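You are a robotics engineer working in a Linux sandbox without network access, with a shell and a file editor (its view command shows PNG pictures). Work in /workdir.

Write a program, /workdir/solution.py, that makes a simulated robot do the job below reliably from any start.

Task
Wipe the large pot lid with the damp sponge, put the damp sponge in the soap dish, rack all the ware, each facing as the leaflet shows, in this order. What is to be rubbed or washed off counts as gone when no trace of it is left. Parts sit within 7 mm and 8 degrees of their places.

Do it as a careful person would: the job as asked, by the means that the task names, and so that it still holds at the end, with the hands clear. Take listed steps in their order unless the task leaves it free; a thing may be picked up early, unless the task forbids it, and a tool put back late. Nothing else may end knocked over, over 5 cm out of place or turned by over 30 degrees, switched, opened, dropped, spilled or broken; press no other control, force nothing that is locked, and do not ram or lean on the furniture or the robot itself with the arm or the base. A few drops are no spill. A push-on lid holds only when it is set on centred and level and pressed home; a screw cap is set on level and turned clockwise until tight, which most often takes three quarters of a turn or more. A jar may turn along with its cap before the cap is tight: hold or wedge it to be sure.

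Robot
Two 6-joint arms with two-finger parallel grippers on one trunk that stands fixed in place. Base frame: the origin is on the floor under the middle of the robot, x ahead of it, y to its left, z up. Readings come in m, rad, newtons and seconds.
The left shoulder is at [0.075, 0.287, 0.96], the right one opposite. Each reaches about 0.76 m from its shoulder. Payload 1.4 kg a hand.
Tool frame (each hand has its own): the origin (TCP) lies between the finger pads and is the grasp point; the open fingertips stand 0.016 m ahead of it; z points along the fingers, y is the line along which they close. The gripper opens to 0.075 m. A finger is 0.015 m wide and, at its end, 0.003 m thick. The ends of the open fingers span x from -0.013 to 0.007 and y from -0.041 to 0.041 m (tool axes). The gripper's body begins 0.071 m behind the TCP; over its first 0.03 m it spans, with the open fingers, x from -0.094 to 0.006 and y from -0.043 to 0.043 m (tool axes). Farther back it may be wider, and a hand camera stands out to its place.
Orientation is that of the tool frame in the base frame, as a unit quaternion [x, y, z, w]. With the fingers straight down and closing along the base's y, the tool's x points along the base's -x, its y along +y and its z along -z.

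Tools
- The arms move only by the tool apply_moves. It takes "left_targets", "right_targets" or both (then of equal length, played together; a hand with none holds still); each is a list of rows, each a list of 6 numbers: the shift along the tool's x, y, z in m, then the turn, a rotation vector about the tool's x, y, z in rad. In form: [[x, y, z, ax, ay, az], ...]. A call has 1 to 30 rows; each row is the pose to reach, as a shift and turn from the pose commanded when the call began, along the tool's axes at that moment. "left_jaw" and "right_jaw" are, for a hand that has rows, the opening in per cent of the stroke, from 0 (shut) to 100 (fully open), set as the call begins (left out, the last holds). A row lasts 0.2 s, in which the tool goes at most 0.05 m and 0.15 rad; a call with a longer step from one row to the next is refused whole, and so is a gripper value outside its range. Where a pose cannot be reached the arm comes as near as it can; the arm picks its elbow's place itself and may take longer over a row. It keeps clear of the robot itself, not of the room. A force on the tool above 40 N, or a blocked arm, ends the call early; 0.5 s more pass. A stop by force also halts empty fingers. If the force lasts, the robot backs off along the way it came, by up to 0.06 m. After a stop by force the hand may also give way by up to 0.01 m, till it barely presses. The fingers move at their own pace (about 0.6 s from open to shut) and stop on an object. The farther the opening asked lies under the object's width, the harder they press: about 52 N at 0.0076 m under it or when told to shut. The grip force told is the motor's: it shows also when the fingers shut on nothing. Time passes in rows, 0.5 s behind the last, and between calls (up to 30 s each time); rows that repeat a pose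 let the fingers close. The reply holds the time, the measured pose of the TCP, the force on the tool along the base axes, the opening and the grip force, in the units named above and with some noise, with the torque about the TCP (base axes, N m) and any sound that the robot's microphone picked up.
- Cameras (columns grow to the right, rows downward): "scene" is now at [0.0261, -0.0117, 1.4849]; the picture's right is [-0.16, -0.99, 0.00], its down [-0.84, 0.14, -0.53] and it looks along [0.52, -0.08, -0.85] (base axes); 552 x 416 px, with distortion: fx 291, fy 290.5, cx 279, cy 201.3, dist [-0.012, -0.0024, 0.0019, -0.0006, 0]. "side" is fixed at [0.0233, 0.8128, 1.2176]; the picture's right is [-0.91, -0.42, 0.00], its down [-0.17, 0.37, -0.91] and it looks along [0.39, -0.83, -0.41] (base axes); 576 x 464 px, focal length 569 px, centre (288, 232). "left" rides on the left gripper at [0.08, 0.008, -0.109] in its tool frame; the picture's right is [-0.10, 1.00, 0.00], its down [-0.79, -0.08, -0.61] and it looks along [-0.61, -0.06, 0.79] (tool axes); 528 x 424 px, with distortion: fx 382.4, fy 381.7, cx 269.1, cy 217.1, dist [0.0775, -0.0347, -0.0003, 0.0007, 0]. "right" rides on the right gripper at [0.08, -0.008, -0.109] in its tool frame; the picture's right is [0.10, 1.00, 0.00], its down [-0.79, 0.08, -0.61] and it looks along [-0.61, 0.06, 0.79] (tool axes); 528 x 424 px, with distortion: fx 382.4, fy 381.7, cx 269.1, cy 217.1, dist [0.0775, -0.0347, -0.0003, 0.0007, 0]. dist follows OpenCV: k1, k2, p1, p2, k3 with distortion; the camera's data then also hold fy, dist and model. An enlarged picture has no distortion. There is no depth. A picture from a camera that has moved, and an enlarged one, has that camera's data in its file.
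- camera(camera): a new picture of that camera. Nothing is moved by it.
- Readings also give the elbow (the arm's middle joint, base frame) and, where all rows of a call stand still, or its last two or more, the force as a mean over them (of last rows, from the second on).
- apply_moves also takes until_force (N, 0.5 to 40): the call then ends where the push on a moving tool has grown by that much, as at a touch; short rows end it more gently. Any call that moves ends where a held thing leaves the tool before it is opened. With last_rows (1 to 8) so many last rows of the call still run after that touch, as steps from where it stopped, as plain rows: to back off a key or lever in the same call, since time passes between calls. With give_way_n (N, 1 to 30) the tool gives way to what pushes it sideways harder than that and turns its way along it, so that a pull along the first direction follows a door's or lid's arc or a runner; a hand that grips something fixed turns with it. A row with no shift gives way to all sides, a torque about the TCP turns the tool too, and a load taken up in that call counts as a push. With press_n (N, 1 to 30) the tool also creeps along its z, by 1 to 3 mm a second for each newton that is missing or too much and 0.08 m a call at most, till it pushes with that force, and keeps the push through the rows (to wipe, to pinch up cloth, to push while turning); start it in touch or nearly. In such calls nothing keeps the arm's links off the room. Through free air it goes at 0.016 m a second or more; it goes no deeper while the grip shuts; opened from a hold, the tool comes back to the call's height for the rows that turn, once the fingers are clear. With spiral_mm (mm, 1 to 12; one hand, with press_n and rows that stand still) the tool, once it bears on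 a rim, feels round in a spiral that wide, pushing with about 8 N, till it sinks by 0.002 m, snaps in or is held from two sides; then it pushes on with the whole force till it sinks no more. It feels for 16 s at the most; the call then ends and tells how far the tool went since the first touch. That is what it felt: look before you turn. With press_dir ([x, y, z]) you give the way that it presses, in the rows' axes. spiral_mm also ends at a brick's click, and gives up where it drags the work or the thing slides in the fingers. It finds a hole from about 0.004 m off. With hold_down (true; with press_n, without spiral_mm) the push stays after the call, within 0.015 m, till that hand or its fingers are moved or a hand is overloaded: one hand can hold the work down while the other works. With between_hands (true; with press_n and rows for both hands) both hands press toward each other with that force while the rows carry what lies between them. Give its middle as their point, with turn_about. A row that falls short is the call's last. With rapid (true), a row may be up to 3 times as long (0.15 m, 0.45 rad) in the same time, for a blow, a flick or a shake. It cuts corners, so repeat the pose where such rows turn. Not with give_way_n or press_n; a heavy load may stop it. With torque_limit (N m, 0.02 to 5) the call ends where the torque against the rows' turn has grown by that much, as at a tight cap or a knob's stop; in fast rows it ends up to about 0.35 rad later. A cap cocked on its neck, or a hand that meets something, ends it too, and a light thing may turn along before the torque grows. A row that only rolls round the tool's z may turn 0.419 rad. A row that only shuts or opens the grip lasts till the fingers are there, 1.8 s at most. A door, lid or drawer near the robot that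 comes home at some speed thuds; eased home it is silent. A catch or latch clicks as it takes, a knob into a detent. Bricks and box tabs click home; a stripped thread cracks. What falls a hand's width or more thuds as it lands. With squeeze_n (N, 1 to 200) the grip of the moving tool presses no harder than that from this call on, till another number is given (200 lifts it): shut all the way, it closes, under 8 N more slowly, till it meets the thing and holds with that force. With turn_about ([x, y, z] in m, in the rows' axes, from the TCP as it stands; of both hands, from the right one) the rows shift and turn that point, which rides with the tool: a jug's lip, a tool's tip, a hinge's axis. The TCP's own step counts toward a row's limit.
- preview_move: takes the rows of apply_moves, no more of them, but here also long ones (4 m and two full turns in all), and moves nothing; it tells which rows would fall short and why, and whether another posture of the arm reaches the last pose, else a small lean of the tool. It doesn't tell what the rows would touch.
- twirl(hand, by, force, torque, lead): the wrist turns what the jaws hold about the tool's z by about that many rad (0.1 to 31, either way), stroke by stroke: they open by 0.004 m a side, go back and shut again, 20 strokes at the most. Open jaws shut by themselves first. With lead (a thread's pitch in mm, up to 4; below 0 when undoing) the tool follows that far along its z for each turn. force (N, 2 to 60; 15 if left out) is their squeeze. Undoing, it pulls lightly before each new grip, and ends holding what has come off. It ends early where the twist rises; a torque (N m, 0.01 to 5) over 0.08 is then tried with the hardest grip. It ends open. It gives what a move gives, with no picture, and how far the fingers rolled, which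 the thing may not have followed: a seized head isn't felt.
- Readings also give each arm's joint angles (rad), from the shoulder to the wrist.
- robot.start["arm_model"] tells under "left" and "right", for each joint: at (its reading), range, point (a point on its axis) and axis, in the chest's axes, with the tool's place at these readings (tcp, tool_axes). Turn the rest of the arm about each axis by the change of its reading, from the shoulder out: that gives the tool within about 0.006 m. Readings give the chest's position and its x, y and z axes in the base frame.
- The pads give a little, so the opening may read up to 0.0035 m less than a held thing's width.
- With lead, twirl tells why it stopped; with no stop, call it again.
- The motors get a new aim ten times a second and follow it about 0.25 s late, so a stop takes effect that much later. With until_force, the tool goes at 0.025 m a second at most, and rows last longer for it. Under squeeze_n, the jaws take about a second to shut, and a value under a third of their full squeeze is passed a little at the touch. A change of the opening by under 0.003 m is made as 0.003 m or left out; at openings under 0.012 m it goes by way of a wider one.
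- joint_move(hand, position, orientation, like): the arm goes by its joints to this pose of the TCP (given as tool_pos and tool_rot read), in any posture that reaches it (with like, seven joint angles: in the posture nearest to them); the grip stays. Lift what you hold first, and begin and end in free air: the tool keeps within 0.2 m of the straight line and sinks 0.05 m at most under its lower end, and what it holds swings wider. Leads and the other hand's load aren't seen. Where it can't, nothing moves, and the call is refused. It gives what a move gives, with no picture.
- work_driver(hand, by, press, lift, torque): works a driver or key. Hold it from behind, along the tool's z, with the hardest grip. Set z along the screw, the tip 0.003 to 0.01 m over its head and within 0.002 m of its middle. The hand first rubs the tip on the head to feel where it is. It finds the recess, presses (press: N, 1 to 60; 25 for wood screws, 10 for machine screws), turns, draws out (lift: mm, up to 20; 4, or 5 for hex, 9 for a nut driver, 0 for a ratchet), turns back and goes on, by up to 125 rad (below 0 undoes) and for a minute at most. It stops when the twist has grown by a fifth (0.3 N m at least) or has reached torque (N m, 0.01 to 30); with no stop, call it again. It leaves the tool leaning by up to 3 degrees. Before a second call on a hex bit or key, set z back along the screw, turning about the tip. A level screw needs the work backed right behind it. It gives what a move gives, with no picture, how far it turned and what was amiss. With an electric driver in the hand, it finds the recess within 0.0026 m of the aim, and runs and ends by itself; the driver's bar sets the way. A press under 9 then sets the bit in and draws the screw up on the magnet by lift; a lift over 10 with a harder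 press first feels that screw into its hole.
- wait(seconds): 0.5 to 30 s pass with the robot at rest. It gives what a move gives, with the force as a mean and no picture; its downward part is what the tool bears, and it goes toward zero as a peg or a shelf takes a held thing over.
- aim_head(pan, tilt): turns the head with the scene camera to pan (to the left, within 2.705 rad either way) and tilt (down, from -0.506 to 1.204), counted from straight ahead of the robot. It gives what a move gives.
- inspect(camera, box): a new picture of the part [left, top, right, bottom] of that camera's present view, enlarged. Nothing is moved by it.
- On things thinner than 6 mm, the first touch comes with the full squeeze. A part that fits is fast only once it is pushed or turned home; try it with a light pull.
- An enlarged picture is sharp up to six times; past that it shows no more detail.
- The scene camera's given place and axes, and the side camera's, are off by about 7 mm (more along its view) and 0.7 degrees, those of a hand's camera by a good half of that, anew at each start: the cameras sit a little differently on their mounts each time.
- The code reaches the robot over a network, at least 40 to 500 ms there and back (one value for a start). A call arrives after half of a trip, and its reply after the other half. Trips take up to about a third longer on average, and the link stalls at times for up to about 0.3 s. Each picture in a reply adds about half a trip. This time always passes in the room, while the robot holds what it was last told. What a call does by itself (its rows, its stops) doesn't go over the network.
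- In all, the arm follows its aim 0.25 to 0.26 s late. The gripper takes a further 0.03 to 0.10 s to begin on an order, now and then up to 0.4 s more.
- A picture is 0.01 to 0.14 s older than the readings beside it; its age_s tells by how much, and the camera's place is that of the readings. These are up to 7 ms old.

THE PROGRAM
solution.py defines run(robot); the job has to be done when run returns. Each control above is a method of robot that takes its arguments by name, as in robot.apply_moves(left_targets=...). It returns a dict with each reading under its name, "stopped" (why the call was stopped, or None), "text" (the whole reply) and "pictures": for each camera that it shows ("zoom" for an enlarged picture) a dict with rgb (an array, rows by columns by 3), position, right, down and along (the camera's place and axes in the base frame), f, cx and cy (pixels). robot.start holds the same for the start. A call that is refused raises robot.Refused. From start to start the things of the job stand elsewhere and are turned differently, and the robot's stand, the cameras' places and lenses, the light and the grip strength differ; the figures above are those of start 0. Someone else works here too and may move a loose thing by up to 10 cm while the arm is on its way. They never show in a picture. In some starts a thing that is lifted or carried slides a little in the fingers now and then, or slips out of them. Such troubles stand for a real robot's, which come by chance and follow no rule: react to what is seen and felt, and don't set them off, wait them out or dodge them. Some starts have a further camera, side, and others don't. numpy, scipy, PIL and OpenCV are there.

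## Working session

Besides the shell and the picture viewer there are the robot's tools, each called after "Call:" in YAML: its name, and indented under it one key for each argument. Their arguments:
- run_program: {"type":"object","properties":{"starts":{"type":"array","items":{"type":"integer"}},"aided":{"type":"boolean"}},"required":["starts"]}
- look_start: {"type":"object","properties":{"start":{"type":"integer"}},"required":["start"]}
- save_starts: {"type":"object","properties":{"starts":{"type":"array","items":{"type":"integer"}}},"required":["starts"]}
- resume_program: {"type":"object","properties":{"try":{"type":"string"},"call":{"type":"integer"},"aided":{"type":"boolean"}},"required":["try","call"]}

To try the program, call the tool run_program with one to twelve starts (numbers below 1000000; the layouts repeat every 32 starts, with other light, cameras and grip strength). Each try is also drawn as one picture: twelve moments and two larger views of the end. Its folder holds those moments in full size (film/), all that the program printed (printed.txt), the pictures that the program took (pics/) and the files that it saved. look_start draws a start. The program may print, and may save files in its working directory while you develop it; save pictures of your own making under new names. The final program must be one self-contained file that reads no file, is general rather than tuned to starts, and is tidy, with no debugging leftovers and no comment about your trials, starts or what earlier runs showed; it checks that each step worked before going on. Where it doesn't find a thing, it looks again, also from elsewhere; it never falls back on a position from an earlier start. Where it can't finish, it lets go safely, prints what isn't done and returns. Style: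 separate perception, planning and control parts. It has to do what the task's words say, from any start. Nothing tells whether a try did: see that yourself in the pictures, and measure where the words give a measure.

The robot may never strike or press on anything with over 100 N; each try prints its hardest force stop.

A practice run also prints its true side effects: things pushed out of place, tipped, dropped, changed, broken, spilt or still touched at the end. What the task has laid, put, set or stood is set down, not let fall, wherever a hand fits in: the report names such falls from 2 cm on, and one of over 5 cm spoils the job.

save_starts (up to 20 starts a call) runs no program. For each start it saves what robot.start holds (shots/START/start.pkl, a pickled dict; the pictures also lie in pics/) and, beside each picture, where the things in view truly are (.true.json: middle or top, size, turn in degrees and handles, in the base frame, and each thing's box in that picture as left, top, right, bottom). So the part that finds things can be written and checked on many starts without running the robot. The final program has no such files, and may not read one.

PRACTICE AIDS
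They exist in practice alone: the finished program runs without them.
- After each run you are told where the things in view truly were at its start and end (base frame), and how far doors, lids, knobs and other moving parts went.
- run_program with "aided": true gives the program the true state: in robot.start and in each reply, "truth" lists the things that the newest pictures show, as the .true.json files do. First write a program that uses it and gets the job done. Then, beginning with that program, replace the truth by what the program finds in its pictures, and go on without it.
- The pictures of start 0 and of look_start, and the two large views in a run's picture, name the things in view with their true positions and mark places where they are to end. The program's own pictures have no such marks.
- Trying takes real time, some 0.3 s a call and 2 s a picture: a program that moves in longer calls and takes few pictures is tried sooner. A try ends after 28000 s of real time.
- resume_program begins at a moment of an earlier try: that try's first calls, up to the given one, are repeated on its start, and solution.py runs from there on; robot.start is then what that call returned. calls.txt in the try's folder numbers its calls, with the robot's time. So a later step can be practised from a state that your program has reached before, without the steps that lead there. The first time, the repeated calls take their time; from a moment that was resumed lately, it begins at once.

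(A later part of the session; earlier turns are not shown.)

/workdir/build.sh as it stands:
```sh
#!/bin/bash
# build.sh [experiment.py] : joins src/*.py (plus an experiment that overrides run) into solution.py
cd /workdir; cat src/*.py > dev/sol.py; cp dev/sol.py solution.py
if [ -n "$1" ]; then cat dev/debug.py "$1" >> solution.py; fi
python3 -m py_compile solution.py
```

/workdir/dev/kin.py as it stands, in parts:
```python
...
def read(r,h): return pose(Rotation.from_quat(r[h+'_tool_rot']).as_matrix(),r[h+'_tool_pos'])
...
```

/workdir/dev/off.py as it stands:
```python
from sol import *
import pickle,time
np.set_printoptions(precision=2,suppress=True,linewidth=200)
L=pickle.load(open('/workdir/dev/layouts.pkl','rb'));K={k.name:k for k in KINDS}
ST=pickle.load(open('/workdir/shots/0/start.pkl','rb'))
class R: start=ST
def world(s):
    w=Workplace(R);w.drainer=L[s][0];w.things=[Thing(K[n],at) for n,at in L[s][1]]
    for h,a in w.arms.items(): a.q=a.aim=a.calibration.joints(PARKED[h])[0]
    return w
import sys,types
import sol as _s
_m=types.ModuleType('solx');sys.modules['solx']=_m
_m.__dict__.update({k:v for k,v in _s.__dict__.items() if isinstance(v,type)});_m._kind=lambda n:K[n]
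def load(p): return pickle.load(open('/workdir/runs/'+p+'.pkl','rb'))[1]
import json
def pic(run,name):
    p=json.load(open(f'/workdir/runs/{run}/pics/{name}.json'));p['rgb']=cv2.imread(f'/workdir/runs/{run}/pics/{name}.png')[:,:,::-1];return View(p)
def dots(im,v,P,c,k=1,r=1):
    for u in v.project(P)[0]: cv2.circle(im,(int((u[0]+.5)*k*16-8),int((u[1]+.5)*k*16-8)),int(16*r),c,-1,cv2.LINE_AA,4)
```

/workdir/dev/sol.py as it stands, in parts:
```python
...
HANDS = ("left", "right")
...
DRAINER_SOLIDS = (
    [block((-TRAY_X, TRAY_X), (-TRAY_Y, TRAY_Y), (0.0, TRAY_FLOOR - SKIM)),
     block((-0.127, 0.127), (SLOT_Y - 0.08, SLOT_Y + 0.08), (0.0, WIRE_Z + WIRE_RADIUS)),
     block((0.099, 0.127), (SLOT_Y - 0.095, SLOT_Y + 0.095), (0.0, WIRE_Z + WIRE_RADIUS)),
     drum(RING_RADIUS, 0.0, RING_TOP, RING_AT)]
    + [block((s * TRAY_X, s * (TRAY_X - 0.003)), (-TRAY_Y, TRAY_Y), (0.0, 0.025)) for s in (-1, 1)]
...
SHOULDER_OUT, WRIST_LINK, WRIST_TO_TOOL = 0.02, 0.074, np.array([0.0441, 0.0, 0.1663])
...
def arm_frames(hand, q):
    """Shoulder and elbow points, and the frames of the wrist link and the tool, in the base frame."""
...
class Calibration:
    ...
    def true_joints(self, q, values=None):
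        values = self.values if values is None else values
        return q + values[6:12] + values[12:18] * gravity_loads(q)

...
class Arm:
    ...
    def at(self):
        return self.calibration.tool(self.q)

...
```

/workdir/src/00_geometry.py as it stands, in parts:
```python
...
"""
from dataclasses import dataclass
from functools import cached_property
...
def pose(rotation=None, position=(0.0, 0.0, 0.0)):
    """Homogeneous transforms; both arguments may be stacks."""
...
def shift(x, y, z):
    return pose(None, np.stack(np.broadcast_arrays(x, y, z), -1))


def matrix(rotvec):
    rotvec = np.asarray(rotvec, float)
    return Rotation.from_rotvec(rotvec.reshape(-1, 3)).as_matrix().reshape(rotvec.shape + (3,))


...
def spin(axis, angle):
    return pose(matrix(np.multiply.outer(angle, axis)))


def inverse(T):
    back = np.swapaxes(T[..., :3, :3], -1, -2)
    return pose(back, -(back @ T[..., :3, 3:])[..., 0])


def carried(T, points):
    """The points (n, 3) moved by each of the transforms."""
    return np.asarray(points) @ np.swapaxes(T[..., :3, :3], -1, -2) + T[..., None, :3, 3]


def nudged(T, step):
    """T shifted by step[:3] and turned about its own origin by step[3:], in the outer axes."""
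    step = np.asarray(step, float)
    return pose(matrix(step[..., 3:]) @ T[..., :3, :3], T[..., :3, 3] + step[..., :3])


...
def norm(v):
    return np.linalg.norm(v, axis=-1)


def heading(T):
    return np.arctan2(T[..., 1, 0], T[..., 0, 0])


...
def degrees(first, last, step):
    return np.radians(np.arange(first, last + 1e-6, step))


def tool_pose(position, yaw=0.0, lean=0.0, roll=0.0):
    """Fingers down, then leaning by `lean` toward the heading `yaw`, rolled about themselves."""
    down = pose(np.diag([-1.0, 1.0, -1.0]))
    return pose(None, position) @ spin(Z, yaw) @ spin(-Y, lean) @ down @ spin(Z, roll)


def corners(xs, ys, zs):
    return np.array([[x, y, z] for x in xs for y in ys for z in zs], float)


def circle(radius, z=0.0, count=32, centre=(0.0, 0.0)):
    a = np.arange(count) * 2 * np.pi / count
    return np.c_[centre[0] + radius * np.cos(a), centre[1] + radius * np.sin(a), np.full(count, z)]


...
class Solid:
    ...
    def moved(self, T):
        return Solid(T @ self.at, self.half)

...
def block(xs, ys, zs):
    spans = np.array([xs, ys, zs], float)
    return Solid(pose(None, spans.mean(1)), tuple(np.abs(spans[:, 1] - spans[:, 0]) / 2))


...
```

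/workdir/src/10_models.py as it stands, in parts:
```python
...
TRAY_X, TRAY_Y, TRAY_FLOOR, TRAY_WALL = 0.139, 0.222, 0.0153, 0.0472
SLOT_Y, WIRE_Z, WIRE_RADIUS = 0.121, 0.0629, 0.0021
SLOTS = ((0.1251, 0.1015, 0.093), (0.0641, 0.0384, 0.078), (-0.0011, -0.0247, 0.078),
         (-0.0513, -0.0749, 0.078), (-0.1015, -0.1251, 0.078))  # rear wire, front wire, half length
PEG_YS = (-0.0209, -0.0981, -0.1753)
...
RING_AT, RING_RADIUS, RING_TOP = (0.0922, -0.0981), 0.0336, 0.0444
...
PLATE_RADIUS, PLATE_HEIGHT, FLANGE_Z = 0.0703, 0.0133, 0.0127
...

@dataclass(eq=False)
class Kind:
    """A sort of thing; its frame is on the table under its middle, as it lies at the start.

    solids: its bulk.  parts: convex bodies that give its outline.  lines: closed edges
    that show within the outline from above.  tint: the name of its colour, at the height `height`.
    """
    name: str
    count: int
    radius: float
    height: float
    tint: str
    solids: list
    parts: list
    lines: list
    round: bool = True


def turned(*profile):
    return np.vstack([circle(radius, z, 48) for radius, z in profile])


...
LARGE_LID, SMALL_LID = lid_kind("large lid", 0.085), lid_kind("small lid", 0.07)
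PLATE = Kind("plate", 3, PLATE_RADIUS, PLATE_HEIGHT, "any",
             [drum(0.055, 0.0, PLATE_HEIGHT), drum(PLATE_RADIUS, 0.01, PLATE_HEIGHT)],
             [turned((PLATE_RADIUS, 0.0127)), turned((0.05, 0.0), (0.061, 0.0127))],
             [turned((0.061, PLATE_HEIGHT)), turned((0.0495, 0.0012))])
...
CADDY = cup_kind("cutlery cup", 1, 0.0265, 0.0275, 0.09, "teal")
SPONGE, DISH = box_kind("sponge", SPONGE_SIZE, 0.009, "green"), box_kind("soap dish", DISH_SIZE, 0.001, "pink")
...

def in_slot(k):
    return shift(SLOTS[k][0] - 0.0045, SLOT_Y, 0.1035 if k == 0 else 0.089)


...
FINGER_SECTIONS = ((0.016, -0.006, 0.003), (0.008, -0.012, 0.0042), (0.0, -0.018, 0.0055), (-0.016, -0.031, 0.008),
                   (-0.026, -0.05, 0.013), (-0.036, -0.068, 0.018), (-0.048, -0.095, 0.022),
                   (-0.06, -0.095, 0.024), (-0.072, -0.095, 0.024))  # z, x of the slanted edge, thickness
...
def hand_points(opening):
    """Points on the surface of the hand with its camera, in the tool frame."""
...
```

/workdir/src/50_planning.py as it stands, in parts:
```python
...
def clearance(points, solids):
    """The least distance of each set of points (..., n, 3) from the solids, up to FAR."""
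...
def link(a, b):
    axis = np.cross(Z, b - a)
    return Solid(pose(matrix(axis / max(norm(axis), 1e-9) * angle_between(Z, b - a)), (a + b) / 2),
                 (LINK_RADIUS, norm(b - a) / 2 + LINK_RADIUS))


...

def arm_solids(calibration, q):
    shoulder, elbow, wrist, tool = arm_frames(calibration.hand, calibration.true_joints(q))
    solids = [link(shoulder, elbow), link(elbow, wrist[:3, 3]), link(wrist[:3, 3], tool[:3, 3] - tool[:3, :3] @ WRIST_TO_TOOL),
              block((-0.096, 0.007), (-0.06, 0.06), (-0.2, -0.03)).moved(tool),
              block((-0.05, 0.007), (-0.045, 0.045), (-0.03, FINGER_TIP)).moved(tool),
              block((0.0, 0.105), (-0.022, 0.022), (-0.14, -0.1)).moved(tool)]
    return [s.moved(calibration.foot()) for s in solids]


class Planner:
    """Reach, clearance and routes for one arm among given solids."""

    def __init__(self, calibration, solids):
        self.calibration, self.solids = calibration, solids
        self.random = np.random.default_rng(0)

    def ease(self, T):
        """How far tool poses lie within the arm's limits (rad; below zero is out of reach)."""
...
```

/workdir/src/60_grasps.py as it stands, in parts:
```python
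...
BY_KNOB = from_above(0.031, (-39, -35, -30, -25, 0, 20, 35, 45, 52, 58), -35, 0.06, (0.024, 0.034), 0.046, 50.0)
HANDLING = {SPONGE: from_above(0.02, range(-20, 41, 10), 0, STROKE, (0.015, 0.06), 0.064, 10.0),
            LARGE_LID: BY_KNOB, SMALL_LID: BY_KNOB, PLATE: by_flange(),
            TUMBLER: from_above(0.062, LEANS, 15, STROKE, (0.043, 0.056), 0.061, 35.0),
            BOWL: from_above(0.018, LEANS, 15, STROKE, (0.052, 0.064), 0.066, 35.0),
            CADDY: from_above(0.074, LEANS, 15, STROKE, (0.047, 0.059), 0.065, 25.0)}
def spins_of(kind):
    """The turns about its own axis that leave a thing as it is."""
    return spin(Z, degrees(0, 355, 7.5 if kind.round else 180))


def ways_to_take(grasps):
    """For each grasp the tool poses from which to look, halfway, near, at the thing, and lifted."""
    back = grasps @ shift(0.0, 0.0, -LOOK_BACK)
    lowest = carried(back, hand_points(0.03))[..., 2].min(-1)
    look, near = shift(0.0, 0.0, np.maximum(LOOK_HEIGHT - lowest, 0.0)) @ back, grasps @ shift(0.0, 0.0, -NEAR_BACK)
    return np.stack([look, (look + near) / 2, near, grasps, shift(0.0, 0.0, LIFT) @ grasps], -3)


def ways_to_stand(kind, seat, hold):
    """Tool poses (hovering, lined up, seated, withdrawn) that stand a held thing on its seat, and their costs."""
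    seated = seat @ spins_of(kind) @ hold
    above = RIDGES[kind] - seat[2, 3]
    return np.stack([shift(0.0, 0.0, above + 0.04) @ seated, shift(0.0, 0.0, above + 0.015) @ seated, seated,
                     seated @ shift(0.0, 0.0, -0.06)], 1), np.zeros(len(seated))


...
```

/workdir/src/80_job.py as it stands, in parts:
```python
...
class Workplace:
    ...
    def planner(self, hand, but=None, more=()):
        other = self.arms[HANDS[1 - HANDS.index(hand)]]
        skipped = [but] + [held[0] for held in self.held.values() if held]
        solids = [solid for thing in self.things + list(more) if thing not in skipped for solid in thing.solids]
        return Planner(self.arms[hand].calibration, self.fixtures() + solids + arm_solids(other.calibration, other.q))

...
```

View /workdir/pics/m.png

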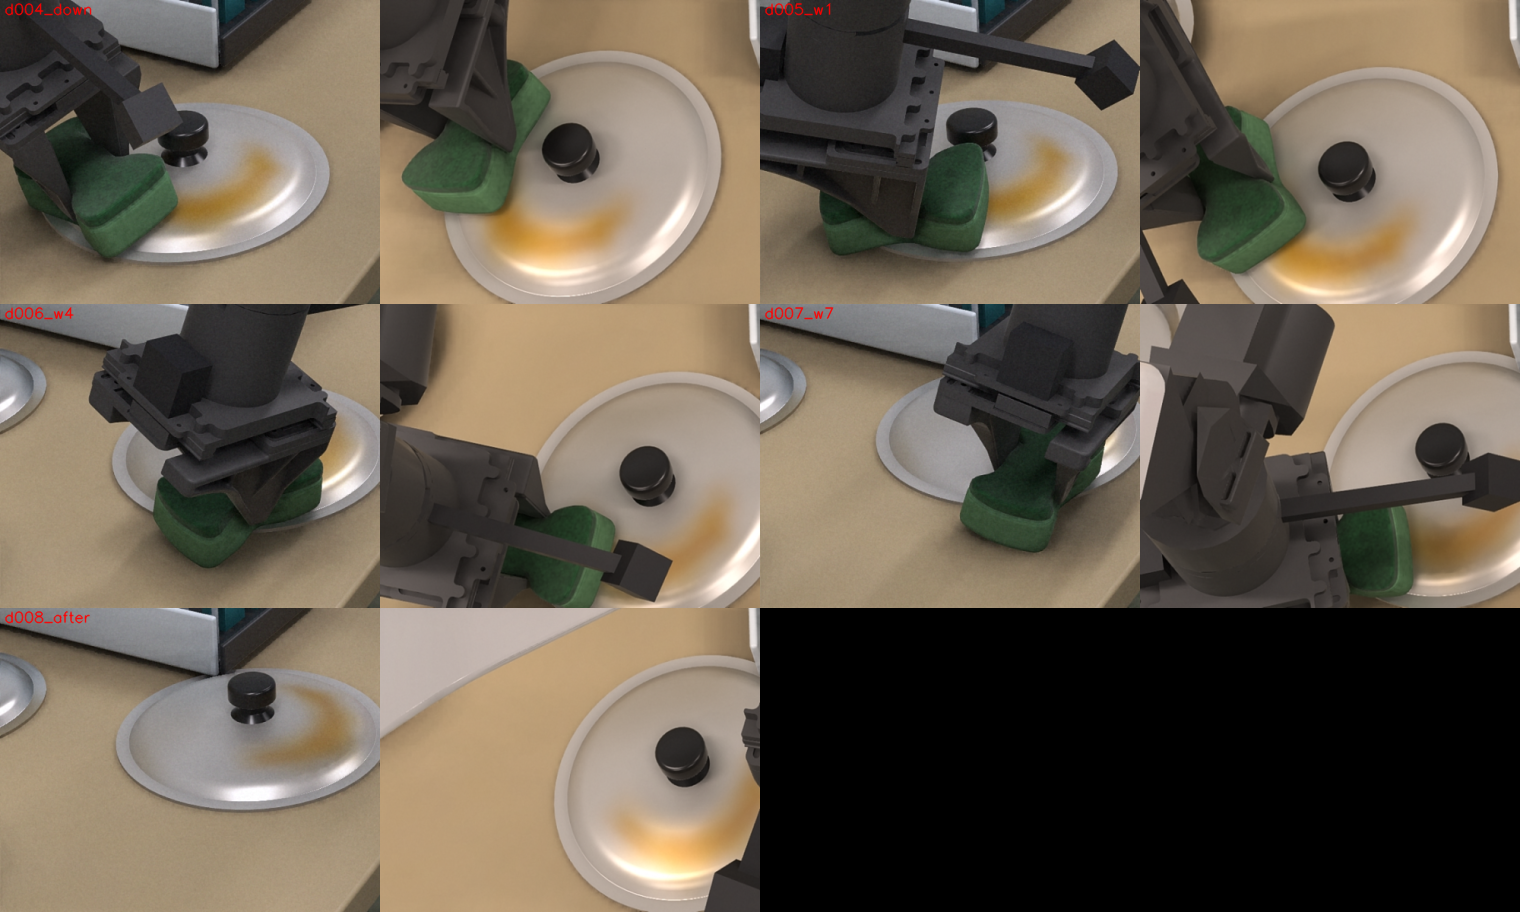

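```bash
cd /workdir && python3 - <<'P'
s=open('src/60_grasps.py').read()
i=s.index("def ways_to_stand")
s=s[:i]+'''def ways_to_stand(seat, holds):
    """Tool poses (hovering, lined up, seated, withdrawn) that stand a held thing on a seat, and their costs.

    Where the reach is short, the cutlery cup goes into its ring tipped toward the robot, and rights itself.
    """
    tips = degrees(0, 12 if seat.kind is CADDY and seat.ridge else 0, 6)
    outward = (holds[:, :3, 2] - holds[:, :3, 0]) * [1, 1, 0]
    tipped = pose(matrix(np.cross(outward / norm(outward)[:, None], Z)[:, None] * tips[:, None]),
                  np.outer(seat.kind.radius * np.sin(tips), Z))
    seated, above = seat.at @ tipped @ holds[:, None], seat.ridge - seat.at[2, 3]
    ways = [shift(0.0, 0.0, above + 0.04) @ seated, shift(0.0, 0.0, above + 0.015) @ seated, seated, seated @ shift(0.0, 0.0, -0.06)]
    return np.stack(ways, 2), 6 * tips


def ways_to_slot(seat, holds):
    """The same for a lid or plate: its rim dips between the wires, it is put upright, and it goes down.

    Where the reach is short, it leans in the slot; a plate also turns in the fingers, so the hand may lean more.
    """
    flange = seat.at @ shift(0.0, 0.0, FLANGE_Z if seat.kind is PLATE else 0.0)
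    middle, rear = flange[:3, 3], flange[:3, 2] * (1 if seat.kind is PLATE else -1)
    leans = degrees(0, 30, 5) if seat.kind is PLATE else degrees(0, 9, 3)
    play, axis = np.minimum(leans, 0.06 if seat.kind is PLATE else np.inf), np.cross(rear, Z)
    foot, pinch = pose(None, middle - seat.kind.radius * Z), shift(0.0, 0.0, 0.012)
    leaning = foot @ spin(axis, play) @ inverse(foot) @ seat.at @ holds[:, None] @ pinch
    seated = nudged(leaning, np.outer(leans - play, np.r_[0, 0, 0, axis])) @ inverse(pinch)
    rim = carried(seated @ inverse(holds[:, None]) @ inverse(seat.at) @ flange, circle(seat.kind.radius, 0.0, 96))
    tip = np.take_along_axis(rim, rim[..., 2].argmin(-1)[..., None, None], -2)[..., 0, :]
    across = (middle - tip) @ rear - 0.006
    dipped = pose(None, across[..., None] * rear + (WIRE_Z - 0.009 - tip[..., 2:]) * Z) @ seated
    ways = [shift(0.0, 0.0, 0.055) @ dipped, shift(0.0, 0.0, 0.025) @ dipped, dipped,
            shift(0.0, 0.0, WIRE_Z - 0.011 - foot[2, 3]) @ seated, seated, seated @ shift(0.0, 0.0, -0.05)]
    return np.stack(ways, 2), 2.5 * leans


def merits(planner, ways, opening):
    """How good each way is, from 0 to 3, by reach and clearance; minus infinity where it cannot be gone."""
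    ease = planner.ease(ways).min(-1)
    room = np.full(ease.shape, -1.0)
    room[ease > 0] = planner.room(ways[ease > 0], hand_points(opening)).min(-1)
    return np.where(room > 0.002, np.minimum(ease / 0.3, 1.0) + 2 * np.minimum(room / 0.018, 1.0), -np.inf)


def ways_to_seat(planner, seat, holds):
    """For each hold, the merit and the tool poses of the best way to bring the thing to its seat."""
    if seat.any_way_round:
        scores, ways = ways_to_seat(planner, replace(seat, any_way_round=False), spins_of(seat.kind) @ holds[0])
        return np.full(len(holds), scores.max()), [ways[scores.argmax()]] * len(holds)
    ways, costs = (ways_to_slot if seat.ridge == WIRE_Z else ways_to_stand)(seat, holds)
    scores = merits(planner, ways, HANDLING[seat.kind].release) - costs
    return scores.max(1), ways[np.arange(len(holds)), scores.argmax(1)]


def both(first, second):
    """The merit of two steps, mostly that of the worse."""
    return 0.6 * np.minimum(first, second) + 0.2 * (first + second)


@dataclass
class Plan:
    """A hand, its grasp on a thing, how the thing then hangs in it (both in the thing's frame), and where it goes."""
    merit: float
    hand: str
    thing: Thing
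    grasp: np.ndarray
    hold: np.ndarray
    seat: Seat = None


def best_of(plans):
    return max((plan for plan in plans if plan and plan.merit > -np.inf), key=lambda plan: plan.merit, default=None)


def plan_move(planner, thing, seats):
    """The best plan by which one hand takes a thing to one of these seats, or None."""
    handling, spins, plans = HANDLING[thing.kind], spins_of(thing.kind), []
    for grasp, hold, cost in zip(handling.grasps, handling.holds, handling.costs):
        taking = merits(planner, ways_to_take(thing.at @ spins @ grasp), handling.jaw)
        fit = np.flatnonzero(taking > -np.inf)
        for seat in seats if len(fit) else ():
            scores = both(taking[fit], ways_to_seat(planner, seat, spins[fit] @ hold)[0]) - cost - seat.cost
            turn = spins[fit[scores.argmax()]]
            plans.append(Plan(scores.max(), planner.calibration.hand, thing, turn @ grasp, turn @ hold, seat))
    return best_of(plans)


def free_spots(kind, drainer, solids):
    """Poses on the table where a thing of this kind would stand clear, and how much room each has."""
    spots = drainer[:3, 3] + corners(np.arange(kind.radius - 0.335, 0.06, 0.025), np.arange(-0.5, 0.51, 0.025), (0.0,))
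    room = clearance(spots[:, None] + circle(kind.radius, 0.006, 24), solids)
    room = np.minimum(room, clearance(spots[:, None] + circle(kind.radius / 2, 0.006, 8), solids))
    return pose(None, spots[room > 0.013]), room[room > 0.013]


# ----- wiping

WIPE_ARC, DOME_RADIUS, DOME_TOP = np.radians(62), 0.205, 0.0157
HOLDING_DOWN = BY_KNOB.grasps[1]


def sponge_on_dome(angles):
    """Poses of the sponge, in the large lid's frame, that lie on the dome with one end toward the knob."""
    return (shift(0.0, 0.0, DOME_TOP - DOME_RADIUS) @ spin(Z, angles) @ spin(Y, 0.052 / DOME_RADIUS)
            @ shift(0.012, 0.0, DOME_RADIUS) @ spin(Z, np.pi))


@dataclass
class WipePlan:
    """Where the lid is to lie, with its x toward the wiping hand, and how the other hand holds it there."""
    merit: float
    at: np.ndarray
    knob_grasp: np.ndarray


def wipe_plans(wiping, holding, hold, places):
    """The merit of wiping the lid at each of these poses, and the best grasp on its knob there."""
    strokes = sponge_on_dome(np.linspace(-WIPE_ARC, WIPE_ARC, 5)) @ hold
    strokes = np.concatenate([strokes, shift(0.0, 0.0, 0.05) @ strokes[2:3]])
    grasps = spin(Z, degrees(-20, 20, 20)) @ HOLDING_DOWN
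    ways = ways_to_take(places[:, None] @ grasps)[..., :-1, :, :]
    near = (wiping.ease(places[:, None] @ strokes).min(-1) > 0) & (holding.ease(ways).min(-1).max(-1) > 0)
    held = merits(holding, ways[near], BY_KNOB.jaw) - [0.2, 0.0, 0.2]
    scores = both(merits(wiping, places[near, None] @ strokes, 0.04), held.max(-1, initial=-np.inf))
    return [WipePlan(*found) for found in zip(scores, places[near], grasps[held.argmax(-1)]) if found[0] > -np.inf]


'''
open('src/60_grasps.py','w').write(s)
s=open('src/10_models.py').read()
i=s.index("def in_slot(k)");j=s.index("@dataclass(eq=False)\nclass Thing")
s=s[:i]+'''@dataclass(eq=False)
class Seat:
    """A pose that a thing is to take; `ridge` is the height of what surrounds it or goes into it there."""
    kind: Kind
    at: np.ndarray
    ridge: float = 0.0
    any_way_round: bool = True
    cost: float = 0.0


def seats_in(drainer):
    """Where the leaflet wants the ware, in its order."""
    slots = [drainer @ shift(rear - 0.0045, SLOT_Y, 0.089 if k else 0.1035) for k, (rear, _, _) in enumerate(SLOTS)]
    return ([Seat(kind, slot @ spin(-Y, np.pi / 2), WIRE_Z) for kind, slot in zip((LARGE_LID, SMALL_LID), slots)]
            + [Seat(PLATE, slot @ spin(Y, np.pi / 2) @ shift(0.0, 0.0, -FLANGE_Z), WIRE_Z) for slot in slots[2:]]
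            + [Seat(kind, drainer @ shift(x, y, TRAY_FLOOR), top)
               for kind, (x, _, _, top) in ((TUMBLER, TALL_PEG), (BOWL, SHORT_PEG)) for y in PEG_YS]
            + [Seat(CADDY, drainer @ shift(*RING_AT, TRAY_FLOOR), RING_TOP)])


'''+s[j:]
open('src/10_models.py','w').write(s)
s=open('src/00_geometry.py').read()
s=s.replace("from dataclasses import dataclass","from dataclasses import dataclass, replace")
open('src/00_geometry.py','w').write(s)
s=open('src/50_planning.py').read()
i=s.index("def arm_solids");j=s.index("class Planner")
s=s[:i]+'''def arm_solids(calibration, q, opening):
    shoulder, elbow, wrist, tool = arm_frames(calibration.hand, calibration.true_joints(q))
    solids = [link(shoulder, elbow), link(elbow, wrist[:3, 3]), link(wrist[:3, 3], tool[:3, 3] - tool[:3, :3] @ WRIST_TO_TOOL)]
    hand = [block((-0.096, 0.006), (-0.043, 0.043), (-0.09, -0.058)), block((-0.096, -0.013), (-0.032, 0.032), (-0.2, -0.09)),
            block((-0.013, 0.105), (-0.022, 0.022), (-0.14, -0.104))]
    for (front, _, _), (back, x, thickness) in zip(FINGER_SECTIONS[::2], FINGER_SECTIONS[2::2]):
        hand.append(block((x, 0.007), (-opening / 2 - thickness, opening / 2 + thickness), (back, front)))
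    return [s.moved(calibration.foot()) for s in solids + [s.moved(tool) for s in hand]]


'''+s[j:]
open('src/50_planning.py','w').write(s)
s=open('src/80_job.py').read()
s=s.replace("arm_solids(other.calibration, other.q)","arm_solids(other.calibration, other.q, other.opening)")
open('src/80_job.py','w').write(s)
P
./build.sh; cd dev; cat > t27.py <<'P'
from off import *
import sys
for s in [int(x) for x in sys.argv[1:]] or range(32):
    w=world(s);D=w.drainer;t0=time.time();o=''
    lid,sp,dish=([t for t in w.things if t.kind is k][0] for k in (LARGE_LID,SPONGE,DISH))
    w.things=[t for t in w.things if t not in(lid,sp)]
    spots,room=free_spots(LARGE_LID,D,w.planner('left').solids[5:]);spots=np.concatenate([lid.at[None],spots])
    places=(spots[:,None]@spin(Z,degrees(0,345,15))).reshape(-1,4,4)
    for wi,ho in (('right','left'),('left','right')):
        o+=' | '+wi[0]
        for lam in (20,30,40):
            hold=tool_pose(0.02*Z,0,np.radians(lam))@shift(0,0,-0.006)
            P=wipe_plans(w.planner(wi),w.planner(ho),hold,places)
            here=[p for p in P if norm(p.at[:3,3]-lid.at[:3,3])<1e-6]
            f=lambda P:('%.1f@%d,%d/%d'%((b:=max(P,key=lambda p:p.merit)).merit,*(100*(b.at-D)[:2,3]),np.degrees(heading(b.at))) if P else '-')
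            o+=' %d:[%s %s]'%(lam,f(here).split('@')[0],f(P))
    print(s,'%.0fs'%(time.time()-t0),'lid',(lid.at[:2,3]),len(spots),o,flush=True)
P
python3 t27.py
```

```text
0 0s lid [0.43 0.21] 30  | r 20:[- -] 30:[- -] 40:[- -] | l 20:[- 2.2@-20,30/150] 30:[- 2.1@-20,30/150] 40:[- -]
1 0s lid [0.5  0.34] 49  | r 20:[- -] 30:[- -] 40:[- -] | l 20:[- 2.1@-25,20/180] 30:[- 1.7@-25,20/180] 40:[- -]
2 0s lid [0.4  0.33] 44  | r 20:[- -] 30:[- -] 40:[- -] | l 20:[- -] 30:[- -] 40:[- -]
3 0s lid [0.42 0.42] 69  | r 20:[- -] 30:[- -] 40:[- -] | l 20:[- -] 30:[- -] 40:[- -]
4 0s lid [0.39 0.19] 34  | r 20:[- -] 30:[- -] 40:[- -] | l 20:[- 2.3@-15,32/150] 30:[- 2.2@-15,32/150] 40:[- -]
5 0s lid [0.48 0.29] 22  | r 20:[- -] 30:[- -] 40:[- -] | l 20:[- -] 30:[- -] 40:[- -]
6 0s lid [0.43 0.41] 34  | r 20:[- -] 30:[- -] 40:[- -] | l 20:[- -] 30:[- -] 40:[- -]
7 0s lid [0.42 0.37] 58  | r 20:[- -] 30:[- -] 40:[- -] | l 20:[- -] 30:[- -] 40:[- -]
8 0s lid [0.37 0.31] 52  | r 20:[- -] 30:[- -] 40:[- -] | l 20:[- -] 30:[- -] 40:[- -]
9 0s lid [0.39 0.31] 78  | r 20:[- -] 30:[- -] 40:[- -] | l 20:[- -] 30:[- -] 40:[- -]
10 0s lid [0.44 0.26] 66  | r 20:[- -] 30:[- -] 40:[- -] | l 20:[- 2.1@-20,30/180] 30:[- 1.4@-20,30/180] 40:[- -]
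11 0s lid [0.42 0.36] 51  | r 20:[- -] 30:[- -] 40:[- -] | l 20:[- -] 30:[- -] 40:[- -]
12 0s lid [0.46 0.33] 28  | r 20:[- -] 30:[- -] 40:[- -] | l 20:[- -] 30:[- -] 40:[- -]
13 0s lid [0.4  0.33] 69  | r 20:[- -] 30:[- -] 40:[- -] | l 20:[- -] 30:[- -] 40:[- -]
14 0s lid [0.46 0.27] 39  | r 20:[- 2.5@-22,25/-135] 30:[- 2.5@-22,25/-135] 40:[- -] | l 20:[- 2.9@-22,22/165] 30:[- 2.4@-22,22/165] 40:[- 1.7@-22,22/165]
15 0s lid [0.41 0.38] 44  | r 20:[- -] 30:[- -] 40:[- -] | l 20:[- -] 30:[- -] 40:[- -]
16 0s lid [0.46 0.27] 31  | r 20:[- 2.4@-25,22/-135] 30:[- 2.7@-25,25/-135] 40:[- -] | l 20:[- 2.7@-25,25/165] 30:[- 2.6@-25,22/165] 40:[- 2.6@-25,22/165]
17 0s lid [0.43 0.29] 48  | r 20:[- -] 30:[- -] 40:[- -] | l 20:[- -] 30:[- -] 40:[- -]
18 0s lid [0.42 0.35] 34  | r 20:[- -] 30:[- -] 40:[- -] | l 20:[- -] 30:[- -] 40:[- -]
19 0s lid [0.42 0.31] 67  | r 20:[- -] 30:[- -] 40:[- -] | l 20:[- -] 30:[- -] 40:[- -]
20 0s lid [0.39 0.42] 33  | r 20:[- -] 30:[- -] 40:[- -] | l 20:[- -] 30:[- -] 40:[- -]
21 0s lid [0.45 0.38] 29  | r 20:[- -] 30:[- -] 40:[- -] | l 20:[- -] 30:[- -] 40:[- -]
22 0s lid [0.4 0.4] 68  | r 20:[- -] 30:[- -] 40:[- -] | l 20:[- -] 30:[- -] 40:[- -]
23 0s lid [0.4  0.44] 48  | r 20:[- -] 30:[- -] 40:[- -] | l 20:[- 2.4@-25,15/150] 30:[- 1.6@-25,15/150] 40:[- -]
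24 0s lid [0.45 0.34] 44  | r 20:[- -] 30:[- -] 40:[- -] | l 20:[- -] 30:[- -] 40:[- -]
25 0s lid [0.43 0.32] 44  | r 20:[- -] 30:[- -] 40:[- -] | l 20:[- -] 30:[- -] 40:[- -]
26 0s lid [0.41 0.29] 57  | r 20:[- -] 30:[- -] 40:[- -] | l 20:[- -] 30:[- -] 40:[- -]
27 0s lid [0.41 0.39] 51  | r 20:[- -] 30:[- -] 40:[- -] | l 20:[- -] 30:[- -] 40:[- -]
28 0s lid [0.38 0.2 ] 52  | r 20:[- -] 30:[- -] 40:[- -] | l 20:[- 2.5@-15,32/150] 30:[- 2.1@-12,32/150] 40:[- -]
29 0s lid [0.49 0.31] 68  | r 20:[- 2.7@-25,20/-135] 30:[- 2.5@-25,20/-135] 40:[- -] | l 20:[- 2.7@-25,20/165] 30:[- 2.1@-25,20/165] 40:[- -]
30 0s lid [0.43 0.35] 55  | r 20:[- 2.4@-22,20/-135] 30:[- 2.5@-22,20/-135] 40:[- -] | l 20:[- 2.9@-22,17/165] 30:[- 2.6@-22,17/165] 40:[- 1.8@-22,17/165]
31 0s lid [0.44 0.25] 20  | r 20:[- 1.9@-25,22/-135] 30:[- 1.4@-25,22/-135] 40:[- -] | l 20:[- 2.0@-25,22/165] 30:[- 1.1@-25,22/165] 40:[- -]
```

```bash
cd /workdir/dev; cat > t28.py <<'P'
from off import *
w=world(0);az=degrees(0,350,10)
print(' '*20+''.join('%-9d'%a for a in range(0,360,90)),' (azimuth of the wrist as seen from the point)')
for p in ((0.36,0.12),(0.36,0.25),(0.36,0.36),(0.45,0.3)):
    print(p)
    for h in HANDS:
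        pl=w.planner(h)
        for lam in (-35,-20,0,20,35,45,55):
            T=tool_pose((*p,0.035),az+(np.pi if lam>=0 else 0),np.radians(lam))
            e=pl.ease(T)
            if (e>0).any(): print('   %5s %4d       '%(h,lam),''.join('#' if x>0.15 else '+' if x>0 else '.' for x in e))
P
python3 t28.py; cat > t29.py <<'P'
from off import *
for s in range(32):
    w=world(s);D=w.drainer
    lid,sp,dish=([t for t in w.things if t.kind is k][0] for k in (LARGE_LID,SPONGE,DISH));o=''
    for skip in ((lid,),(lid,sp)):
        sol=[x.moved(D) for x in DRAINER_SOLIDS]+[x for t in w.things if t not in skip for x in t.solids]
        spots=D[:3,3]+corners(np.arange(-0.265,0.06,0.005),np.arange(-0.5,0.51,0.005),(0,))
        room=np.minimum(clearance(spots[:,None]+circle(0.085,0.006,36),sol),clearance(spots[:,None]+circle(0.04,0.006,8),sol));spots=spots[room>0.012]
        d=norm(spots[:,:2]-[0.06,-0.3]);o+='  %.2f at %s'%(d.min(),spots[d.argmin(),:2])
    print(s,'lid',lid.at[:2,3],'%.2f'%norm(lid.at[:2,3]-[0.06,-0.3]),o,'sponge',(sp.at-D)[:2,3],round(np.degrees(heading(sp.at))),'dish',(dish.at-D)[:2,3],round(np.degrees(heading(dish.at))))
P
python3 t29.py
```

```text
                    0        90       180      270        (azimuth of the wrist as seen from the point)
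(0.36, 0.12)
    left  -35        .+########+.........+#######++......
    left  -20        ##########..........+###############
    left    0        ...+#######################+........
    left   20        ....+#####################+.........
    left   35        .....+###################+..........
    left   45        ......##################+...........
    left   55        .......#######+++#######............
   right  -35        ...............+##+..........+##+...
   right  -20        ...............###...........+###...
   right    0        ............+###+..............+###+
   right   20        .............+####################+.
   right   35        ...............##################...
   right   45        ...............##################...
   right   55        ...............+################....
(0.36, 0.25)
    left  -35        ++###########.........+##########+++
    left  -20        ############+.........+#############
    left    0        .....+#######################+......
    left   20        ......+#####################+.......
    left   35        .......+###################+........
    left   45        ........+######+++++######+.........
    left   55        .........+####+.....++####..........
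   right   35        ......................++##+.........
   right   45        ....................#########.......
   right   55        ...................###########......
(0.36, 0.36)
    left  -35        ++++###########.........+##########+
    left  -20        ##############+.........+###########
    left    0        .......+#######################+....
    left   20        ........+#####################+.....
    left   35        .........+###################+......
    left   45        ..........+######+++++######+.......
    left   55        ...........+####++....++####........
(0.45, 0.3)
    left  -35        ......+######+.........+######+.....
    left  -20        +++##########...........##########++
    left    0        ......+#######################+.....
    left   20        .......+#####################+......
    left   35        ........+###################+.......
    left   45        .........###################........
    left   55        .........+#################+........
0 lid [0.43 0.21] 0.63   0.54 at [0.34 0.16]  0.46 at [0.34 0.06] sponge [-0.21  0.15] -88 dish [-0.25  0.02] -91
1 lid [0.5  0.34] 0.78   0.71 at [0.39 0.33]  0.60 at [0.39 0.21] sponge [-0.2   0.18] -81 dish [-0.22  0.04] -86
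2 lid [0.4  0.33] 0.72   0.68 at [0.36 0.31]  0.58 at [0.36 0.2 ] sponge [-0.25  0.17] -75 dish [-0.21  0.05] -91
3 lid [0.42 0.42] 0.80   0.68 at [0.35 0.32]  0.68 at [0.35 0.32] sponge [-0.14  0.56] 3 dish [-0.22  0.1 ] -89
4 lid [0.39 0.19] 0.59   0.53 at [0.31 0.17]  0.44 at [0.31 0.06] sponge [-0.21  0.19] -92 dish [-0.24  0.06] -88
5 lid [0.48 0.29] 0.73   0.62 at [0.36 0.24]  0.54 at [0.36 0.15] sponge [-0.21  0.17] 15 dish [-0.23  0.04] -90
6 lid [0.43 0.41] 0.80   0.77 at [0.4  0.39]  0.66 at [0.4  0.27] sponge [-0.27  0.2 ] -91 dish [-0.28  0.06] -75
7 lid [0.42 0.37] 0.76   0.63 at [0.33 0.27]  0.54 at [0.33 0.16] sponge [-0.2   0.15] 82 dish [-0.22  0.01] -89
8 lid [0.37 0.31] 0.69   0.62 at [0.31 0.27]  0.53 at [0.31 0.17] sponge [-0.27  0.18] 10 dish [-0.27  0.05] -91
9 lid [0.39 0.31] 0.70   0.35 at [ 0.3  -0.56]  0.35 at [ 0.3  -0.56] sponge [-0.21  0.2 ] 84 dish [-0.24  0.05] 86
10 lid [0.44 0.26] 0.68   0.59 at [0.34 0.22]  0.47 at [0.34 0.08] sponge [-0.23  0.17] -32 dish [-0.23  0.02] -85
11 lid [0.42 0.36] 0.75   0.66 at [0.37 0.28]  0.59 at [0.37 0.2 ] sponge [-0.25  0.17] -12 dish [-0.25  0.05] 85
12 lid [0.46 0.33] 0.75   0.70 at [0.42 0.3 ]  0.59 at [0.43 0.16] sponge [-0.24  0.18] 12 dish [-0.27  0.  ] 65
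13 lid [0.4  0.33] 0.72   0.65 at [0.32 0.3 ]  0.51 at [0.32 0.14] sponge [-0.24  0.2 ] 62 dish [-0.23  0.03] -76
14 lid [0.46 0.27] 0.70   0.63 at [0.37 0.25]  0.51 at [0.37 0.11] sponge [-0.22  0.22] -89 dish [-0.26  0.05] -79
15 lid [0.41 0.38] 0.76   0.71 at [0.35 0.35]  0.58 at [0.35 0.21] sponge [-0.24  0.21] -87 dish [-0.21  0.05] -88
16 lid [0.46 0.27] 0.69   0.66 at [0.43 0.24]  0.53 at [0.43 0.09] sponge [-0.28  0.21] -55 dish [-0.25  0.04] -90
17 lid [0.43 0.29] 0.70   0.63 at [0.36 0.26]  0.54 at [0.36 0.15] sponge [-0.24  0.16] -81 dish [-0.23  0.04] -90
18 lid [0.42 0.35] 0.74   0.68 at [ 0.7  -0.52]  0.60 at [0.39 0.19] sponge [-0.28  0.18] 85 dish [-0.3   0.05] -90
19 lid [0.42 0.31] 0.71   0.35 at [ 0.3  -0.55]  0.35 at [ 0.3  -0.55] sponge [-0.22  0.19] -78 dish [-0.24  0.05] 82
20 lid [0.39 0.42] 0.79   0.69 at [0.33 0.34]  0.60 at [0.32 0.24] sponge [-0.27  0.17] -19 dish [-0.25  0.04] 78
21 lid [0.45 0.38] 0.79   0.50 at [ 0.53 -0.47]  0.50 at [ 0.53 -0.47] sponge [-0.24  0.16] -16 dish [-0.27  0.01] -90
22 lid [0.4 0.4] 0.78   0.74 at [0.34 0.39]  0.55 at [0.34 0.17] sponge [-0.2   0.31] -31 dish [-0.28  0.06] 72
23 lid [0.4  0.44] 0.81   0.66 at [0.39 0.27]  0.56 at [0.39 0.15] sponge [-0.26  0.11] -75 dish [-0.26 -0.  ] -1
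24 lid [0.45 0.34] 0.75   0.68 at [0.34 0.32]  0.59 at [0.34 0.22] sponge [-0.22  0.19] -92 dish [-0.23  0.08] 0
25 lid [0.43 0.32] 0.72   0.67 at [0.35 0.3 ]  0.54 at [0.35 0.16] sponge [-0.22  0.2 ] 67 dish [-0.21  0.05] -88
26 lid [0.41 0.29] 0.69   0.63 at [0.35 0.26]  0.53 at [0.35 0.14] sponge [-0.23  0.18] -66 dish [-0.23  0.04] -83
27 lid [0.41 0.39] 0.77   0.71 at [0.28 0.37]  0.60 at [0.28 0.26] sponge [-0.23  0.18] -7 dish [-0.22  0.05] -85
28 lid [0.38 0.2 ] 0.59   0.54 at [0.29 0.19]  0.44 at [0.29 0.08] sponge [-0.24  0.21] 34 dish [-0.23  0.08] -89
29 lid [0.49 0.31] 0.75   0.67 at [0.39 0.28]  0.55 at [0.39 0.14] sponge [-0.24  0.19] -55 dish [-0.22  0.04] 86
30 lid [0.43 0.35] 0.74   0.66 at [0.37 0.28]  0.52 at [0.37 0.12] sponge [-0.25  0.19] -78 dish [-0.24  0.03] 2
31 lid [0.44 0.25] 0.67   0.63 at [0.38 0.24]  0.53 at [0.38 0.12] sponge [-0.28  0.19] -43 dish [-0.24  0.07] -14
```

```bash
cd /workdir && python3 - <<'P'
s=open('src/60_grasps.py').read()
i=s.index("def sponge_on_dome");j=s.index("@dataclass\nclass WipePlan")
s=s[:i]+'''def sponge_on_dome(angles):
    """Poses of the sponge, in the large lid's frame, that lie on the dome with one end toward the knob."""
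    lag = 0.4 * angles
    return (shift(0.0, 0.0, DOME_TOP - DOME_RADIUS) @ spin(Z, angles) @ spin(Y, 0.052 / DOME_RADIUS)
            @ shift(0.064 / np.cos(lag) - 0.052, 0.0, DOME_RADIUS) @ spin(Z, np.pi - lag))


'''+s[j:]
s=s.replace("np.arange(kind.radius - 0.335, 0.06, 0.025), np.arange(-0.5, 0.51, 0.025)","np.arange(kind.radius - 0.35, 0.06, 0.02), np.arange(-0.5, 0.51, 0.02)")
open('src/60_grasps.py','w').write(s)
P
./build.sh; cd dev; cat > t30.py <<'P'
from off import *
w=world(2);D=w.drainer
lid,sp,dish=([t for t in w.things if t.kind is k][0] for k in (LARGE_LID,SPONGE,DISH))
w.things=[t for t in w.things if t not in(lid,sp)]
R,Lf=w.planner('right'),w.planner('left')
for lam in (10,20,30):
  hold=tool_pose(0.02*Z,0,np.radians(lam))@shift(0,0,-0.006)
  for phi in range(210,290,15):
    P=shift(0.36,0.21,0)@spin(Z,np.radians(phi))
    S=P@sponge_on_dome(np.linspace(-WIPE_ARC,WIPE_ARC,5))@hold
    Wy=ways_to_take(P@HOLDING_DOWN)[:-1]
    print(lam,phi,R.ease(S),R.room(S,hand_points(0.04))*1000,Lf.ease(Wy),Lf.room(Wy,hand_points(0.06))*1000)
P
python3 t30.py
```

```text
10 210 [-1.27 -0.45  0.68  0.85  0.68] [-31.36 -20.96   2.15  19.89  17.55] [0.38 0.27 0.17 0.06] [14.34 25.46 42.41 27.37]
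10 225 [-0.98  0.43  0.79  0.8   0.42] [-30.48 -11.27  21.48  19.89  17.55] [0.67 0.6  0.51 0.41] [31.45 44.63 50.   27.37]
10 240 [-0.48  0.68  0.84  0.67 -0.53] [-22.79  11.27  21.48  19.89  16.81] [0.53 0.68 0.8  0.71] [50.   50.   46.69 17.89]
10 255 [ 0.44  0.78  0.8   0.41 -1.  ] [-6.77 19.89 21.48 19.89 11.42] [0.31 0.46 0.6  0.76] [50.   50.   37.51  4.74]
10 270 [ 0.7   0.83  0.67 -0.51 -1.29] [17.55 19.89 21.48 19.23  5.99] [0.11 0.25 0.39 0.55] [50.   50.   37.5   4.76]
10 285 [ 0.77  0.81  0.43 -0.98 -1.5 ] [17.55 19.89 21.48 11.61  7.89] [-0.09  0.07  0.21  0.37] [50.   47.63 37.49 10.03]
20 210 [-1.21  0.33  0.71  0.84  0.98] [-41.75 -29.35  -6.72  19.68  17.3 ] [0.38 0.27 0.17 0.06] [14.34 25.46 42.41 27.37]
20 225 [-0.76  0.66  0.77  0.91  0.77] [-36.8  -19.98  21.28  19.68  17.3 ] [0.67 0.6  0.51 0.41] [31.45 44.63 50.   27.37]
20 240 [0.41 0.71 0.84 0.95 0.37] [-29.98   4.38  21.28  19.68  17.3 ] [0.53 0.68 0.8  0.71] [50.   50.   46.69 17.89]
20 255 [ 0.66  0.77  0.91  0.72 -0.8 ] [-13.73  19.68  21.28  19.68  15.26] [0.31 0.46 0.6  0.76] [50.   50.   37.51  4.74]
20 270 [ 0.71  0.85  0.93  0.29 -1.23] [17.1  19.68 21.28 19.68  6.28] [0.11 0.25 0.39 0.55] [50.   50.   37.5   4.76]
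20 285 [ 0.77  0.92  0.68 -0.87 -1.52] [17.3  19.68 21.28 10.7   0.36] [-0.09  0.07  0.21  0.37] [50.   47.63 37.49 10.03]
30 210 [-1.16  0.58  0.67  0.83  0.99] [-43.46 -34.54 -11.41  19.83  16.88] [0.38 0.27 0.17 0.06] [14.34 25.46 42.41 27.37]
30 225 [-0.39  0.62  0.75  0.92  0.96] [-36.8  -24.6   21.1   19.83  17.42] [0.67 0.6  0.51 0.41] [31.45 44.63 50.   27.37]
30 240 [0.58 0.68 0.84 1.   0.67] [-34.75   0.56  21.45  19.83  17.42] [0.53 0.68 0.8  0.71] [50.   50.   46.69 17.89]
30 255 [ 0.63  0.77  0.94  0.88 -0.5 ] [-17.71  19.83  21.45  19.83   7.14] [0.31 0.46 0.6  0.76] [50.   50.   37.51  4.74]
30 270 [ 0.69  0.86  0.98  0.54 -1.19] [14.17 19.83 21.45 19.83  9.25] [0.11 0.25 0.39 0.55] [50.   50.   37.5   4.76]
30 285 [ 0.78  0.95  0.8  -0.77 -1.55] [17.42 19.83 21.45  2.85  5.15] [-0.09  0.07  0.21  0.37] [50.   47.63 37.49 10.03]
```

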